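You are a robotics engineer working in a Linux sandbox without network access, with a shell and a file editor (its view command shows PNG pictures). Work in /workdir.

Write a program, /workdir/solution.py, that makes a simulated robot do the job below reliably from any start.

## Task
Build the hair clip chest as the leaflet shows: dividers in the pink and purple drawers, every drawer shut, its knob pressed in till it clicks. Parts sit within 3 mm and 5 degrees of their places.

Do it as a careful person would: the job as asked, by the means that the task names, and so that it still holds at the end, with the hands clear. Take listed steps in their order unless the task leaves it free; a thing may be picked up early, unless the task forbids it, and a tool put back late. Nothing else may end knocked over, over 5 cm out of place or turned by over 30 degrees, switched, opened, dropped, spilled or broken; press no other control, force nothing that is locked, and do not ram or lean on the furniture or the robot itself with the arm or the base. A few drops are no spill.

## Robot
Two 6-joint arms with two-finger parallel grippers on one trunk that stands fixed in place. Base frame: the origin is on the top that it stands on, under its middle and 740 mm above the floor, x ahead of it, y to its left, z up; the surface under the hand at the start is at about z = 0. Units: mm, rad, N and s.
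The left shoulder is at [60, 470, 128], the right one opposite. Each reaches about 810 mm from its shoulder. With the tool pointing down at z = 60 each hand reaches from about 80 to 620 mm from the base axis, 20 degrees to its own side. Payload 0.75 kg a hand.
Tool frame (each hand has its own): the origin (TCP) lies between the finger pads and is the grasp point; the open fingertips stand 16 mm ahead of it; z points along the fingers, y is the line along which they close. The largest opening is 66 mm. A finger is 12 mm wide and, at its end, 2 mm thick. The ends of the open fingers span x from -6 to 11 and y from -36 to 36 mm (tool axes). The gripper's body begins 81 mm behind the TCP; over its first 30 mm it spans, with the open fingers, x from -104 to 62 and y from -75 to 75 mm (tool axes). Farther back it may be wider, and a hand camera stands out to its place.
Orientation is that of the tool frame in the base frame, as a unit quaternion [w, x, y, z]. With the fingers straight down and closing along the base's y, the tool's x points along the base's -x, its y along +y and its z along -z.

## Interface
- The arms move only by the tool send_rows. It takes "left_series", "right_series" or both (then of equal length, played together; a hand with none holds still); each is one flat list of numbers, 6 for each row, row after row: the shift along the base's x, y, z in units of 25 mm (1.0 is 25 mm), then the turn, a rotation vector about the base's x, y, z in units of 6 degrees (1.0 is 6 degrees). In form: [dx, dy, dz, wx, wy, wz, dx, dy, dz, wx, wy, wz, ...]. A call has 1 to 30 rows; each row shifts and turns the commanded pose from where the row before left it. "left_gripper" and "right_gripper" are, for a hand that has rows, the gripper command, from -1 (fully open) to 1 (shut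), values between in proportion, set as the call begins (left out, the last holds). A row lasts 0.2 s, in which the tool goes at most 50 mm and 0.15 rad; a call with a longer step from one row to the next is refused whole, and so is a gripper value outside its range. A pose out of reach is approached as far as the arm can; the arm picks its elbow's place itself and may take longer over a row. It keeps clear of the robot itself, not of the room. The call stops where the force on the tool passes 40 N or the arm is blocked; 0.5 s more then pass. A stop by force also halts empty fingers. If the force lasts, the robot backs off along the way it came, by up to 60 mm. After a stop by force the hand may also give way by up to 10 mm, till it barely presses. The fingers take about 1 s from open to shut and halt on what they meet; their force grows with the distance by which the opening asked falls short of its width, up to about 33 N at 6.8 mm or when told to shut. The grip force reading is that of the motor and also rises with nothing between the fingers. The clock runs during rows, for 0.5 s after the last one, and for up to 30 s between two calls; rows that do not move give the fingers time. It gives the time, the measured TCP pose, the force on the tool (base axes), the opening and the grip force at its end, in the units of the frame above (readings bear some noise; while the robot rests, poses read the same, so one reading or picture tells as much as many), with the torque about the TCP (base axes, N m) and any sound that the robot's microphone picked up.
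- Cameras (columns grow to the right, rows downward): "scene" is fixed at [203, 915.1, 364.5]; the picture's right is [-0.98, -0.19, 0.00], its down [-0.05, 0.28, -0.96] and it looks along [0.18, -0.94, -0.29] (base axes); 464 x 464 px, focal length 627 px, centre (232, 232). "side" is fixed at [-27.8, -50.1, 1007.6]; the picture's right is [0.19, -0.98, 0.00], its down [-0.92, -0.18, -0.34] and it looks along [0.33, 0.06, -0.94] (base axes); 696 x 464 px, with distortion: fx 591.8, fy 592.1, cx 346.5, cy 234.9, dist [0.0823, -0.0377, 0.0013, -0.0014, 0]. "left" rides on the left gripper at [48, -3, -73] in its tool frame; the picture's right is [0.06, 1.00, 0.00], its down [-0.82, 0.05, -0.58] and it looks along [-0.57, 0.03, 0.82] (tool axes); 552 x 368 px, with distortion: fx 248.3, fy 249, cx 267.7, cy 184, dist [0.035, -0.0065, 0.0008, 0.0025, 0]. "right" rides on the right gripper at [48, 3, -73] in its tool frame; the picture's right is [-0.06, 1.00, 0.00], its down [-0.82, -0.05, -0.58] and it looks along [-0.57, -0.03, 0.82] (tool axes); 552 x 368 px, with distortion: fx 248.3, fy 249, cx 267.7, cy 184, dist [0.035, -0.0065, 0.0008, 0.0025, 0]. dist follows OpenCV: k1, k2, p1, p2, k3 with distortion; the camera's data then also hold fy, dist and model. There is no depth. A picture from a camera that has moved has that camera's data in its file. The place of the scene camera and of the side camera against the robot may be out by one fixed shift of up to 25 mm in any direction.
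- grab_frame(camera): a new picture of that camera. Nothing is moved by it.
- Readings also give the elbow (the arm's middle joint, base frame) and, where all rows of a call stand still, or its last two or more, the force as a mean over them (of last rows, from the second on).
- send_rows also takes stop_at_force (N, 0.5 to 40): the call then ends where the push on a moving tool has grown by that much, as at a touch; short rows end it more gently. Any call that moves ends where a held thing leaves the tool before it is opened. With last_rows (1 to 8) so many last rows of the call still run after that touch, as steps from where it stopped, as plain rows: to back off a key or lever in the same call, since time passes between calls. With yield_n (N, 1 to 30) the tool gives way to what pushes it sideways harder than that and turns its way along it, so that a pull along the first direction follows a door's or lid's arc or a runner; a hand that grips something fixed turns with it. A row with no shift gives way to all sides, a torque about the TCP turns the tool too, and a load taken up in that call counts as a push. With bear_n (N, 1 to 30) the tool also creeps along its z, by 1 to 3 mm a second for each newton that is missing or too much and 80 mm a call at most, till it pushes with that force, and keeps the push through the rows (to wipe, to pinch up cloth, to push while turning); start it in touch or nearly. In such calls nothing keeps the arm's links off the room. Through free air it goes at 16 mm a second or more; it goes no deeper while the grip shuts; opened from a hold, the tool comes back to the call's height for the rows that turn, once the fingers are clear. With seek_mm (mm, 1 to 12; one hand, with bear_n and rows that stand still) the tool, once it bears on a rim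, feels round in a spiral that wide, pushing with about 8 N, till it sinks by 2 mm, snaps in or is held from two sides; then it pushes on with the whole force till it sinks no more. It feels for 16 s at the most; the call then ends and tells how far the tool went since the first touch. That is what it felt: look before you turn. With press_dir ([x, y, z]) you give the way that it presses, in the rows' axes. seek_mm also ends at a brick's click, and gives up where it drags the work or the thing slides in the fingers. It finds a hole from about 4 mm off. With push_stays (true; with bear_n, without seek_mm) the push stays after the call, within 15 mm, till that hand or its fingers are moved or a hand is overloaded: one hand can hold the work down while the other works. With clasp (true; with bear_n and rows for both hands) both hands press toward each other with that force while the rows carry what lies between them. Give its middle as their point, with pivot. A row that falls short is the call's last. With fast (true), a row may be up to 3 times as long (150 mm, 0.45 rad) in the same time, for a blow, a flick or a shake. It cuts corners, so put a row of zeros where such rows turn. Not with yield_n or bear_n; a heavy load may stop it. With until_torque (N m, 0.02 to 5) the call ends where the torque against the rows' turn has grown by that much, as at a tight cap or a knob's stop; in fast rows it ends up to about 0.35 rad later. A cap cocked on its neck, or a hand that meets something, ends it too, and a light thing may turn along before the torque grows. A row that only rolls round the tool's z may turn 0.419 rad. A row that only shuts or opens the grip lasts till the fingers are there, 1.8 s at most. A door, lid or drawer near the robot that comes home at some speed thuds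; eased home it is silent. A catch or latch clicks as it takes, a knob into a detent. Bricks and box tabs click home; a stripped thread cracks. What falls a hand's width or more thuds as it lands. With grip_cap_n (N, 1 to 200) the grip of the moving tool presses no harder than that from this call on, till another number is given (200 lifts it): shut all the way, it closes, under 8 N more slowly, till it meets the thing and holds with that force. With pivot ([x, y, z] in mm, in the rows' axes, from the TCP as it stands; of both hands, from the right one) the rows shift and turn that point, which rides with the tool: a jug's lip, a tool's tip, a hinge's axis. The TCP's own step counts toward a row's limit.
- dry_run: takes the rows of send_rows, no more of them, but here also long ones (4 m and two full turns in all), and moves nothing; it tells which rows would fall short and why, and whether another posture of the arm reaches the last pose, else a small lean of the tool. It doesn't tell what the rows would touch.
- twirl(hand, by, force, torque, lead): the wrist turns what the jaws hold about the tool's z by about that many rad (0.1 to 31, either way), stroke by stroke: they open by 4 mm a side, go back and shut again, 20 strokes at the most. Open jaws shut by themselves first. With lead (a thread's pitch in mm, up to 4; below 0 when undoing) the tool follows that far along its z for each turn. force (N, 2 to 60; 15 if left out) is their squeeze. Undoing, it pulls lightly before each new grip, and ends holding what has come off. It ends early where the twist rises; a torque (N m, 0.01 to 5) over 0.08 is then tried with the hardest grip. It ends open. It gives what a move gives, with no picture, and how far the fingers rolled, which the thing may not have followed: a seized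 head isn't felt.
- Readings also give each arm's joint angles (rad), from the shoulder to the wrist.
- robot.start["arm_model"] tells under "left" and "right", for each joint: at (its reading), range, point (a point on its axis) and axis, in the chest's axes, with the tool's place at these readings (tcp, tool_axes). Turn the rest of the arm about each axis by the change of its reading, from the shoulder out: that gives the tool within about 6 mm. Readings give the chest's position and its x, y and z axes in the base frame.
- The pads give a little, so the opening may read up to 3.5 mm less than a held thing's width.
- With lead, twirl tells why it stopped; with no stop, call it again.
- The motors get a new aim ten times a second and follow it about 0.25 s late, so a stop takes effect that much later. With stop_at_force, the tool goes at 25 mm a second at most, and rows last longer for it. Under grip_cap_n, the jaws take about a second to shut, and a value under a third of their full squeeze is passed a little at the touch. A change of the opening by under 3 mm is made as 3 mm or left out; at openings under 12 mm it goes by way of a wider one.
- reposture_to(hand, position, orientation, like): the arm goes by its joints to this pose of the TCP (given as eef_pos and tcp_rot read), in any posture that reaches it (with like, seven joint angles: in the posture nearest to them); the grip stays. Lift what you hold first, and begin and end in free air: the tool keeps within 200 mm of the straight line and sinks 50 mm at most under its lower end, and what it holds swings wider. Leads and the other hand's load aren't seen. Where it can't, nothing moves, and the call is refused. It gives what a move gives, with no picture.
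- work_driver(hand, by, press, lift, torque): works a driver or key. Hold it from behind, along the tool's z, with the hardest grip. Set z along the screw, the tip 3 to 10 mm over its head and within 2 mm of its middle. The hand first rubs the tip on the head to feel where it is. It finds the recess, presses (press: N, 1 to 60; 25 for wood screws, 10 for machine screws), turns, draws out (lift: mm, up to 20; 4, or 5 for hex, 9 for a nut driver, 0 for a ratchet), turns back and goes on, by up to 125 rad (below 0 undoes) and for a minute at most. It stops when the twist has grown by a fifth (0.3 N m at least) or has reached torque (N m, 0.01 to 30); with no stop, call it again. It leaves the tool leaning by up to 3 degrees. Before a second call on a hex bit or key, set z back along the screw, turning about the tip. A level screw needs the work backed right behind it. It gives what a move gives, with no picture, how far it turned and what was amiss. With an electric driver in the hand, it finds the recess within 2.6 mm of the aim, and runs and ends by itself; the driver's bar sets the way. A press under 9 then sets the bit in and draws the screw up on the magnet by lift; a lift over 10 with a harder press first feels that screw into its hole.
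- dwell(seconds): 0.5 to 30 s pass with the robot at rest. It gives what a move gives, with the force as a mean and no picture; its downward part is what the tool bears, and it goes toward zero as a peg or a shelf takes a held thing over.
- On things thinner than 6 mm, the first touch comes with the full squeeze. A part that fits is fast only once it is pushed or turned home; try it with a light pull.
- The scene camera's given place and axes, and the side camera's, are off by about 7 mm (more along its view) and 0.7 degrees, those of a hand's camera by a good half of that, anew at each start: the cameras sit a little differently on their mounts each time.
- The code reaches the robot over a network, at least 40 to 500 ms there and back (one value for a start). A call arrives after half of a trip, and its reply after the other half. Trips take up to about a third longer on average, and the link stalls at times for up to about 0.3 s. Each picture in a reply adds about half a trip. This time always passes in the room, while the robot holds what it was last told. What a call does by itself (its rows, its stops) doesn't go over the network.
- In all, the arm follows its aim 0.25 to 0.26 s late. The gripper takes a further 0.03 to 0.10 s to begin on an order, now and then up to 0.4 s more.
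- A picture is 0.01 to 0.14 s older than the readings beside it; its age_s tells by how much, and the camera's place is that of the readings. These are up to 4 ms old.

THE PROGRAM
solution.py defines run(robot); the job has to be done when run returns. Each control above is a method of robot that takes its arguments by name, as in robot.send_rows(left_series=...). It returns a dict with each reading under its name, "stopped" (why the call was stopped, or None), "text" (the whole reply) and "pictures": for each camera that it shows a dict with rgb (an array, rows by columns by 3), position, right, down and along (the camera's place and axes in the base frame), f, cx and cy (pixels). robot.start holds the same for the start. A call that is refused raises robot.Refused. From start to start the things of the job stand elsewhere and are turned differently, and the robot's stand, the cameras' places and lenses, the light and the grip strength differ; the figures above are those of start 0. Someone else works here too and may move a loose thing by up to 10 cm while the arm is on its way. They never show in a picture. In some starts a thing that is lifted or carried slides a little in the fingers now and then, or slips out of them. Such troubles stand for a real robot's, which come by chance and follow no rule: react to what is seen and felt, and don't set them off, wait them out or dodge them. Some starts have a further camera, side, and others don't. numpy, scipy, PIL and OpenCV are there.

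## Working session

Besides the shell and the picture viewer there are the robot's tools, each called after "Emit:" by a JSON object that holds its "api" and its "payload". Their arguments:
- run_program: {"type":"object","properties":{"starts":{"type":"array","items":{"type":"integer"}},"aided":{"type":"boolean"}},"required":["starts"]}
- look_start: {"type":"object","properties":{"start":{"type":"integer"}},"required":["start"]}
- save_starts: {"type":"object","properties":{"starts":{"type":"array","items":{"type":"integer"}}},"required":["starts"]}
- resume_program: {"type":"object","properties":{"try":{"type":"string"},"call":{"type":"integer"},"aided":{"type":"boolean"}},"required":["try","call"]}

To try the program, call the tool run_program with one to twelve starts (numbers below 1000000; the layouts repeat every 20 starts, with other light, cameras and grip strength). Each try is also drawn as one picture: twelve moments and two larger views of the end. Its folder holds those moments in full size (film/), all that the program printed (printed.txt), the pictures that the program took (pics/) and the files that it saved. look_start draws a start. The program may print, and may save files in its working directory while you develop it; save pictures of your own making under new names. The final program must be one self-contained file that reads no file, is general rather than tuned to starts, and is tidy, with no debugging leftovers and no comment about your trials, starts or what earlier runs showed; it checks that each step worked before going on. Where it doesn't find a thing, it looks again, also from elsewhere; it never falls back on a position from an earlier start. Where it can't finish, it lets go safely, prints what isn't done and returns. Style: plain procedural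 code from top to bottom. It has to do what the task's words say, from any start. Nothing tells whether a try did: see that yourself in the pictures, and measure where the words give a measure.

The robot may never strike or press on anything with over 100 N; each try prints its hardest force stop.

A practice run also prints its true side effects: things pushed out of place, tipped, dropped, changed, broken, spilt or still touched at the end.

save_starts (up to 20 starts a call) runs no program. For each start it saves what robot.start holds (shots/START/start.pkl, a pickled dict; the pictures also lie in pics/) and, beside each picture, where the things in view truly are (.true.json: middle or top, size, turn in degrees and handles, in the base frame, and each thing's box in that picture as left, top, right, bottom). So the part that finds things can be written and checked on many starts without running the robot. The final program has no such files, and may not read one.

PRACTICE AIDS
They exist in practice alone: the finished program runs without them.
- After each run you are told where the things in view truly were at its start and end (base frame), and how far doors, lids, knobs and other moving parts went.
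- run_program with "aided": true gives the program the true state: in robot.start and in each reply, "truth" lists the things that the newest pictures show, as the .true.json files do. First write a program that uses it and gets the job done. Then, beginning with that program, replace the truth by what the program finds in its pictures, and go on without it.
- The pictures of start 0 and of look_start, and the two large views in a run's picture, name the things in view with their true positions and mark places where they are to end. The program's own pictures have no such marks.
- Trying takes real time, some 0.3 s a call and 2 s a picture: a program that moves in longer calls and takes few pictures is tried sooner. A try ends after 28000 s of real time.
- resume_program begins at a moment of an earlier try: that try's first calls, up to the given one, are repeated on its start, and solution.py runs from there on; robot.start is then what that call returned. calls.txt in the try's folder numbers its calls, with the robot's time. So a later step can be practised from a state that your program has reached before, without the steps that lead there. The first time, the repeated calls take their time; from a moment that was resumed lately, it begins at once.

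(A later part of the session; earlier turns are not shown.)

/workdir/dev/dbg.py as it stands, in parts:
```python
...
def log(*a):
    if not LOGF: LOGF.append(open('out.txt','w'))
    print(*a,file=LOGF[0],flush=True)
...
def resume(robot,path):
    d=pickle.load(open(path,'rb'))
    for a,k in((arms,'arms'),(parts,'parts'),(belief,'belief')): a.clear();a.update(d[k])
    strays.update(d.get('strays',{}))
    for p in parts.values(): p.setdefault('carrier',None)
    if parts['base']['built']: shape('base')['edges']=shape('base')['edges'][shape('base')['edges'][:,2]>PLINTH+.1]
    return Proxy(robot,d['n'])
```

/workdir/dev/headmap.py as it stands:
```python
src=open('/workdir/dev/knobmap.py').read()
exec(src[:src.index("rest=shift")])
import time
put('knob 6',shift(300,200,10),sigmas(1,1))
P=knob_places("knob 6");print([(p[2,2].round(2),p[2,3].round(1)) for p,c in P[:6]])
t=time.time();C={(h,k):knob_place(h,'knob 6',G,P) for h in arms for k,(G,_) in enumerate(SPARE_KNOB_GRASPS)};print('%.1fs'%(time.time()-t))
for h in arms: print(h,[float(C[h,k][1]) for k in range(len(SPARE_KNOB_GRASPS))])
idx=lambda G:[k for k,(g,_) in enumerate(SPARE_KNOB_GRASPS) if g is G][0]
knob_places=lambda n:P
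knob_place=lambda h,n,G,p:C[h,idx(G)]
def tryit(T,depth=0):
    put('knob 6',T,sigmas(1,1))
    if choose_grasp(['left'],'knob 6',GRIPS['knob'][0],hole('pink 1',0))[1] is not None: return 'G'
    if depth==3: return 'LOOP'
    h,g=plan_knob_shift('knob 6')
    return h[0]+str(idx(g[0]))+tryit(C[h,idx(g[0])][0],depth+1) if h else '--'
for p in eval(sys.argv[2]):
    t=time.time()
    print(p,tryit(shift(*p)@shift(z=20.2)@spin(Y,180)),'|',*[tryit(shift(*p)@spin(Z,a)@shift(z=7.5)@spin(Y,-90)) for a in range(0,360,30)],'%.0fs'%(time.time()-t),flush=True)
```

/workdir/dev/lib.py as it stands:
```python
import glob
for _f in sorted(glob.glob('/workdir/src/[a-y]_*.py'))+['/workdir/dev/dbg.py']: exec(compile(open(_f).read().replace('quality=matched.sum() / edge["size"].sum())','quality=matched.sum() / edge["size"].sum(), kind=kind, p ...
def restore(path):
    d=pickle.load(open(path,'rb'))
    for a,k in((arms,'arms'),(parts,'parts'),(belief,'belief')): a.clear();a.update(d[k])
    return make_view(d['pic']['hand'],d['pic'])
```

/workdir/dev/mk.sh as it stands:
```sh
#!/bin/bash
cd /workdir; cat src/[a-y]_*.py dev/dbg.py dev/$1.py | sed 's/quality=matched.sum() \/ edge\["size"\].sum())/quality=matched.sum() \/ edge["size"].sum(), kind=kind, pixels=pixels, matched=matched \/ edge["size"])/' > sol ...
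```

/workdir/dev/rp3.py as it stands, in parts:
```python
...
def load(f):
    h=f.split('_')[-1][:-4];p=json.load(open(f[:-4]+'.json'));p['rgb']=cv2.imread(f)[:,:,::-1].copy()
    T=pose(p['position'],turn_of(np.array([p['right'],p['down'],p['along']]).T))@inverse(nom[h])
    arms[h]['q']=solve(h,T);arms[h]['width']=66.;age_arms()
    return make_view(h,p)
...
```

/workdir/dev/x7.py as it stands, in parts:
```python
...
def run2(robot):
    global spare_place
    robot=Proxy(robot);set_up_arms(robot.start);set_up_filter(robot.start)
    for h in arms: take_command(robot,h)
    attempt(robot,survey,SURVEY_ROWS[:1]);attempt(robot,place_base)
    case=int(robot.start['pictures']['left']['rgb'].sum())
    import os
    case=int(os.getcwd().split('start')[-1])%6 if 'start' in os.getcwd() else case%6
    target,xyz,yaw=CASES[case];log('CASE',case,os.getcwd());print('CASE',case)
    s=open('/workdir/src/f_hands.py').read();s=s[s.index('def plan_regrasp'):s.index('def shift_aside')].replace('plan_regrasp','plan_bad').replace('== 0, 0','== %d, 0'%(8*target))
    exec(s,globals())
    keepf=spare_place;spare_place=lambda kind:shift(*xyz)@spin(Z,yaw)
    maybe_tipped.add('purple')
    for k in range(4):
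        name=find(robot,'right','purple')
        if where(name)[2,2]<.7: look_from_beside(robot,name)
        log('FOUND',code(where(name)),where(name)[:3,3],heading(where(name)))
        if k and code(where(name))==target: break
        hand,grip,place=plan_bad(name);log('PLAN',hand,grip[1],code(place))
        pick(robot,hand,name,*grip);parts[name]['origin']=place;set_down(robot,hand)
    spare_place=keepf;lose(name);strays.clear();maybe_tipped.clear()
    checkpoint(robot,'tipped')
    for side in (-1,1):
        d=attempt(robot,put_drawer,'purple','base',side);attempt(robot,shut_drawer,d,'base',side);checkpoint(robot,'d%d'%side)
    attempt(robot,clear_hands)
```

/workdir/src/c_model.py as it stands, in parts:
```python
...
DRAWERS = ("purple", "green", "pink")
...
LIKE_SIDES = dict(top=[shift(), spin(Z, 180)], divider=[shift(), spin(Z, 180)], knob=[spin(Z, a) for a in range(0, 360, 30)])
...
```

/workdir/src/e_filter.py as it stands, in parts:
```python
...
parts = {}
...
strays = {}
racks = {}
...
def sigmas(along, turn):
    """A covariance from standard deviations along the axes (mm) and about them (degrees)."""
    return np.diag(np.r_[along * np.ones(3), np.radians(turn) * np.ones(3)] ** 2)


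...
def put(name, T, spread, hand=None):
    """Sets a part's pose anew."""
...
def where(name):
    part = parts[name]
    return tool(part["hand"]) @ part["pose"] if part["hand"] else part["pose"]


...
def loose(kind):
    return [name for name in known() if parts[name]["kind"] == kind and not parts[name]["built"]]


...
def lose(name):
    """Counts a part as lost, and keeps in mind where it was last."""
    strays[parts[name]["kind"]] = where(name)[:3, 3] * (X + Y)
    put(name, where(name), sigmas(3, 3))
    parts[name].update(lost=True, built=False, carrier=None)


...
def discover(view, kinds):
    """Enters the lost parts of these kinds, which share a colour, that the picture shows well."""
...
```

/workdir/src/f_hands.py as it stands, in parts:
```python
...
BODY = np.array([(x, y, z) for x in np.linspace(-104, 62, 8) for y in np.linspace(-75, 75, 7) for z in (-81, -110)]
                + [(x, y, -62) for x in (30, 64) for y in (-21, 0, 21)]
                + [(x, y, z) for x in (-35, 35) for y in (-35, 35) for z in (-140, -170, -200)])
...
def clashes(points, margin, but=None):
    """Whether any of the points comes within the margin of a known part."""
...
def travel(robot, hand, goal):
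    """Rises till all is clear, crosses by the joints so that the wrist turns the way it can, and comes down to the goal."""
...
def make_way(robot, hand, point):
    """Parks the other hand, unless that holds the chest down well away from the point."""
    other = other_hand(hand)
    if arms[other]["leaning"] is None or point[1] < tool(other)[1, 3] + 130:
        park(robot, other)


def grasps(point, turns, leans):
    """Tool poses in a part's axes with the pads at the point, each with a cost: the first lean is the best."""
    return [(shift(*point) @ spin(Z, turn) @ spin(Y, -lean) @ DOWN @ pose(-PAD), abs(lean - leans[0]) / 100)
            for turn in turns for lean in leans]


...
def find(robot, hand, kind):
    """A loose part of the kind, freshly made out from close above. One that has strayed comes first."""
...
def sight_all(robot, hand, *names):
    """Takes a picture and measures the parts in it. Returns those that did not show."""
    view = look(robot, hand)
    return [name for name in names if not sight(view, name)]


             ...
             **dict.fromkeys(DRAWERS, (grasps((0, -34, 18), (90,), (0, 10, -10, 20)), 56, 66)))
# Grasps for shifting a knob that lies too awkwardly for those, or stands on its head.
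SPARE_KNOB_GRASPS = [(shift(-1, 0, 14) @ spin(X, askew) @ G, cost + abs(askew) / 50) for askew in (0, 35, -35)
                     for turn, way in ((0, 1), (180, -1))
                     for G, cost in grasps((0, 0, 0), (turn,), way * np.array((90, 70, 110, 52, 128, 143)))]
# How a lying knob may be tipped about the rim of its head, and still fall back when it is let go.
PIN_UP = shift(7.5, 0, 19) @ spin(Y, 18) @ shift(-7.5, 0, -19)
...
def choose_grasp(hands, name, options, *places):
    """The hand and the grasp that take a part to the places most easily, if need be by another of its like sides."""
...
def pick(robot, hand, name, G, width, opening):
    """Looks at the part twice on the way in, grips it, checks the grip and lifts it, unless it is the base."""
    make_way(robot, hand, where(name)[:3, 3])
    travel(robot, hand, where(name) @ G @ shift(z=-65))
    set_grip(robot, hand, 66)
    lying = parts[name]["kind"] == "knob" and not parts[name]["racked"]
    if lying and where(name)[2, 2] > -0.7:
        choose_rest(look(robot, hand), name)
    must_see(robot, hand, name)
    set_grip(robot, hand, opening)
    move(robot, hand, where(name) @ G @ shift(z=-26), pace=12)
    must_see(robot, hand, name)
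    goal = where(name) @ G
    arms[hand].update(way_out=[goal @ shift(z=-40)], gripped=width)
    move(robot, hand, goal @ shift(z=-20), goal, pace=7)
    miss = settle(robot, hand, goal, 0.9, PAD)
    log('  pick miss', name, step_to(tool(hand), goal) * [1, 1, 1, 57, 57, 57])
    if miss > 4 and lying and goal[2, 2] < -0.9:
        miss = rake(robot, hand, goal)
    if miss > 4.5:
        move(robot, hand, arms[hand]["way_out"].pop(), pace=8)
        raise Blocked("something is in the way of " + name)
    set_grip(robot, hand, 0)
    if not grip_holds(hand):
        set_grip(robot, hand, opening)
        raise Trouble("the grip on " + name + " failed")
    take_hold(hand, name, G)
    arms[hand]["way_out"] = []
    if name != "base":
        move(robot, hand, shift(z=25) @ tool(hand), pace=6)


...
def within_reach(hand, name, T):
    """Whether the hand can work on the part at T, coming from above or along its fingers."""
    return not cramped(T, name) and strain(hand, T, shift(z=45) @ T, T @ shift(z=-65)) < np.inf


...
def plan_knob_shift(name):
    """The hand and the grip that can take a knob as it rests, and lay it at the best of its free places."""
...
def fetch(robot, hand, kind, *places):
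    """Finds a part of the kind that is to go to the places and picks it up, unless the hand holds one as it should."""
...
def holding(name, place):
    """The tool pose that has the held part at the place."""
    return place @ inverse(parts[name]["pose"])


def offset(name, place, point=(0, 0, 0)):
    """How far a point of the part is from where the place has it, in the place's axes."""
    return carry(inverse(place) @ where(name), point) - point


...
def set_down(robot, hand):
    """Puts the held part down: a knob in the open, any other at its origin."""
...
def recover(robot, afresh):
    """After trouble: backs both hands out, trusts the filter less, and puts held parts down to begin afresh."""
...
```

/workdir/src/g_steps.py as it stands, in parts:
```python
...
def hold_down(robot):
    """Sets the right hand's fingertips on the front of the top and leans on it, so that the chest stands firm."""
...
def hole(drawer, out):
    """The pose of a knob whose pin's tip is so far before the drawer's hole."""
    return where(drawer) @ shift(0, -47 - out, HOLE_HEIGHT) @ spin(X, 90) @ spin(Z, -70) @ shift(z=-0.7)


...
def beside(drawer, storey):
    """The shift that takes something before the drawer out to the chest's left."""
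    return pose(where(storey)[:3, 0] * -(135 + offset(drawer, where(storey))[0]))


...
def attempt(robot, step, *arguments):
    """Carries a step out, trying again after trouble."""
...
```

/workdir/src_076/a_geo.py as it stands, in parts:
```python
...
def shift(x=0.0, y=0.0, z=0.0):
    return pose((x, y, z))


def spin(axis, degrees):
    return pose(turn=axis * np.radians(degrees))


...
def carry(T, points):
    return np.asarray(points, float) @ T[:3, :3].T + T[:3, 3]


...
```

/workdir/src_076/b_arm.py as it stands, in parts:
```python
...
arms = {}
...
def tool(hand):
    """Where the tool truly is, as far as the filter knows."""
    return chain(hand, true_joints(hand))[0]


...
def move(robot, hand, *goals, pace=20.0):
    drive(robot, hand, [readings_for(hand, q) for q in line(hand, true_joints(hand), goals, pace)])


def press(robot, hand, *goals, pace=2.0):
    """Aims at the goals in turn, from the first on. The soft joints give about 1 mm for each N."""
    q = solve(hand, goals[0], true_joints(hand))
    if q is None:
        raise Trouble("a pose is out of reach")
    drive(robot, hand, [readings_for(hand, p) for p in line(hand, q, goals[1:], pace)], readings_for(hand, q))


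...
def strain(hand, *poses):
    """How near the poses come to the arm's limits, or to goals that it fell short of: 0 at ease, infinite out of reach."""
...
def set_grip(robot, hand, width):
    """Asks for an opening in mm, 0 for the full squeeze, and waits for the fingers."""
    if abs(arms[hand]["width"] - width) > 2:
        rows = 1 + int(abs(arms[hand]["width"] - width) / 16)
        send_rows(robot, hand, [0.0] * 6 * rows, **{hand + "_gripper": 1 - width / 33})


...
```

```bash
cd /workdir; cat > dev/x13.py <<'EOF'
RESUME=('064_start172',27)
PLAN=['head 225,-12','drop','drop','head 255,60','drop','drop']
def stage_drop(robot,drawer,storey):
    hand='left'
    name=fetch(robot,hand,'knob',hole(drawer,0));hold_down(robot)
    before=holding(name,hole(drawer,18))
    travel(robot,hand,beside(drawer,storey)@before);move(robot,hand,before)
    sight_all(robot,hand,storey,drawer,name)
    move(robot,hand,holding(name,hole(drawer,4)),pace=6)
    set_grip(robot,hand,30);put(name,where(name),sigmas(3,3));lose(name)
    back=tool(hand)@shift(z=-28);move(robot,hand,back,beside(drawer,storey)@back)
def stage_head(robot,drawer,x,y):
    name=fetch(robot,'left','knob',hole(drawer,0));set_down(robot,'left')
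    name=find(robot,'left','knob')
    lean=shift(-6.7,0,20.2)@spin(Y,-16)@shift(6.7,0,-20.2)
    places=[shift(x,y,20.2)@spin(Z,a)@spin(Y,180)@lean for a in range(0,360,20)]
    for hand in arms:
        opts=[(G,c) for G,c in SPARE_KNOB_GRASPS[:12] if any(within_reach(hand,name,T@G) for T in places)]
        G=choose_grasp([hand],name,opts)[1]
        if G is not None: break
    else:
        log('STAGE FAILED');return
    pick(robot,hand,name,G,15,25)
    place=next(T for T in places if within_reach(hand,name,T@G));goal=shift(z=1)@place@G
    make_way(robot,hand,place[:3,3]);travel(robot,hand,shift(z=30)@goal);press(robot,hand,shift(z=30)@goal,goal,pace=5)
    set_grip(robot,hand,33);put(name,place,sigmas(3,3));lose(name);move(robot,hand,tool(hand)@shift(z=-50),pace=10)
def run(robot):
    path='/workdir/runs/%s/cp_%d.pk'%RESUME
    robot=resume(robot,path);done=pickle.load(open(path,'rb'))['done']
    for a in arms.values(): a.setdefault('barred',[])
    todo=[(d,parts[d]['carrier']) for c in DRAWERS for d in reversed([x for x in dict.fromkeys(done) if isinstance(x,str) and x.startswith(c)])]
    log(todo)
    for (drawer,storey),plan in zip(todo,PLAN):
        try:
            if plan=='drop': stage_drop(robot,drawer,storey)
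            elif plan: stage_head(robot,drawer,*eval(plan[5:]))
        except Trouble as e:
            log('STAGE TROUBLE',e);recover(robot,False)
        robot.grab_frame(camera='left')
        log('== staged',plan,'call',robot.n,[(t['name'],t['centre'],t.get('foot_top_z'),t.get('yaw')) for t in getattr(robot,'truth',[]) if 'knob' in t['name'] and t['centre'][2]<30 and t['centre'][1]<200])
        try: attempt(robot,put_knob,drawer,storey);log('== done',drawer,'call',robot.n)
        except Trouble as e:
            log('== FAILED',drawer,e,'call',robot.n)
            strays.clear()
    attempt(robot,clear_hands)
EOF
bash dev/mk.sh x13; grep '^== 27' runs/064_start17{2,3,4}/out.txt
```

```text
runs/064_start172/out.txt:== 27 check_on None at call 458 t=927 cpu=70
runs/064_start173/out.txt:== 27 check_on None at call 478 t=897 cpu=73
runs/064_start174/out.txt:== 27 check_on None at call 509 t=1093 cpu=75
```

Emit:
{"api": "resume_program", "payload": {"try": "064_start172", "call": 458, "aided": true}}

```text
start 172: the program ran to its end; ended at 2269 s after 563 calls; force stops 0; side effects: none; picture: runs/077_start172/film.png
truly, at the start (base frame, mm): clip chest base middle [410.0, 34.0, 32.0], turned -172.0 degrees; chest tier middle [307.0, 385.0, 27.0], turned -90.0 degrees; chest tier middle [439.0, 385.0, 27.0], turned -90.0 degrees; chest top middle [454.0, 228.0, 22.0], turned -90.0 degrees; purple chest drawer middle [423.0, -250.0, 21.0], turned -89.0 degrees; white drawer divider middle [366.0, 283.0, 19.0], turned 0.0 degrees; purple chest drawer middle [302.0, -166.0, 21.0], turned -89.0 degrees; white drawer divider middle [366.0, 248.0, 19.0], turned 0.0 degrees; green chest drawer middle [304.0, -338.0, 21.0], turned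 -89.0 degrees; green chest drawer middle [422.0, -164.0, 21.0], turned -89.0 degrees; pink chest drawer middle [303.0, -252.0, 21.0], turned -89.0 degrees; white drawer divider middle [366.0, 213.0, 19.0], turned 0.0 degrees; pink chest drawer middle [424.0, -336.0, 21.0], turned -89.0 degrees; white drawer divider middle [366.0, 178.0, 19.0], turned 0.0 degrees; drawer knob middle [275.0, 270.0, 16.0], turned 90.0 degrees; drawer knob middle [275.0, 230.0, 16.0], turned 90.0 degrees
truly, at the end (base frame, mm): clip chest base middle [355.0, -1.0, 32.0], turned -90.0 degrees; chest tier middle [356.0, 0.0, 80.0], turned -90.0 degrees; chest tier middle [356.0, 0.0, 119.0], turned -90.0 degrees; chest top middle [356.0, 0.0, 153.0], turned -90.0 degrees; purple chest drawer middle [229.0, -25.0, 18.0], turned -100.0 degrees; white drawer divider middle [358.0, -31.0, 118.0], turned 90.0 degrees; purple chest drawer middle [353.0, 31.0, 39.0], turned -90.0 degrees; white drawer divider middle [348.0, 31.0, 118.0], turned -90.0 degrees; green chest drawer middle [354.0, -31.0, 78.0], turned -90.0 degrees; green chest drawer middle [353.0, 31.0, 78.0], turned -89.0 degrees; pink chest drawer middle [344.0, 32.0, 117.0], turned -90.0 degrees; white drawer divider middle [280.0, -23.0, 2.0], turned -93.0 degrees; pink chest drawer middle [354.0, -31.0, 117.0], turned -90.0 degrees; white drawer divider middle [355.0, 31.0, 40.0], turned 90.0 degrees; drawer knob middle [302.0, -32.0, 117.0], turned -90.0 degrees; drawer knob middle [302.0, -32.0, 78.0], turned -90.0 degrees
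Trouble: knob 4 is out of reach
Trouble: knob 4 is out of reach
Trouble: knob 4 is out of reach
Trouble: knob 4 is out of reach
Trouble: knob 3 is out of reach
Trouble: knob 3 is out of reach
Trouble: knob 3 is out of reach
Trouble: knob 3 is out of reach
Trouble: knob 3 is out of reach
```

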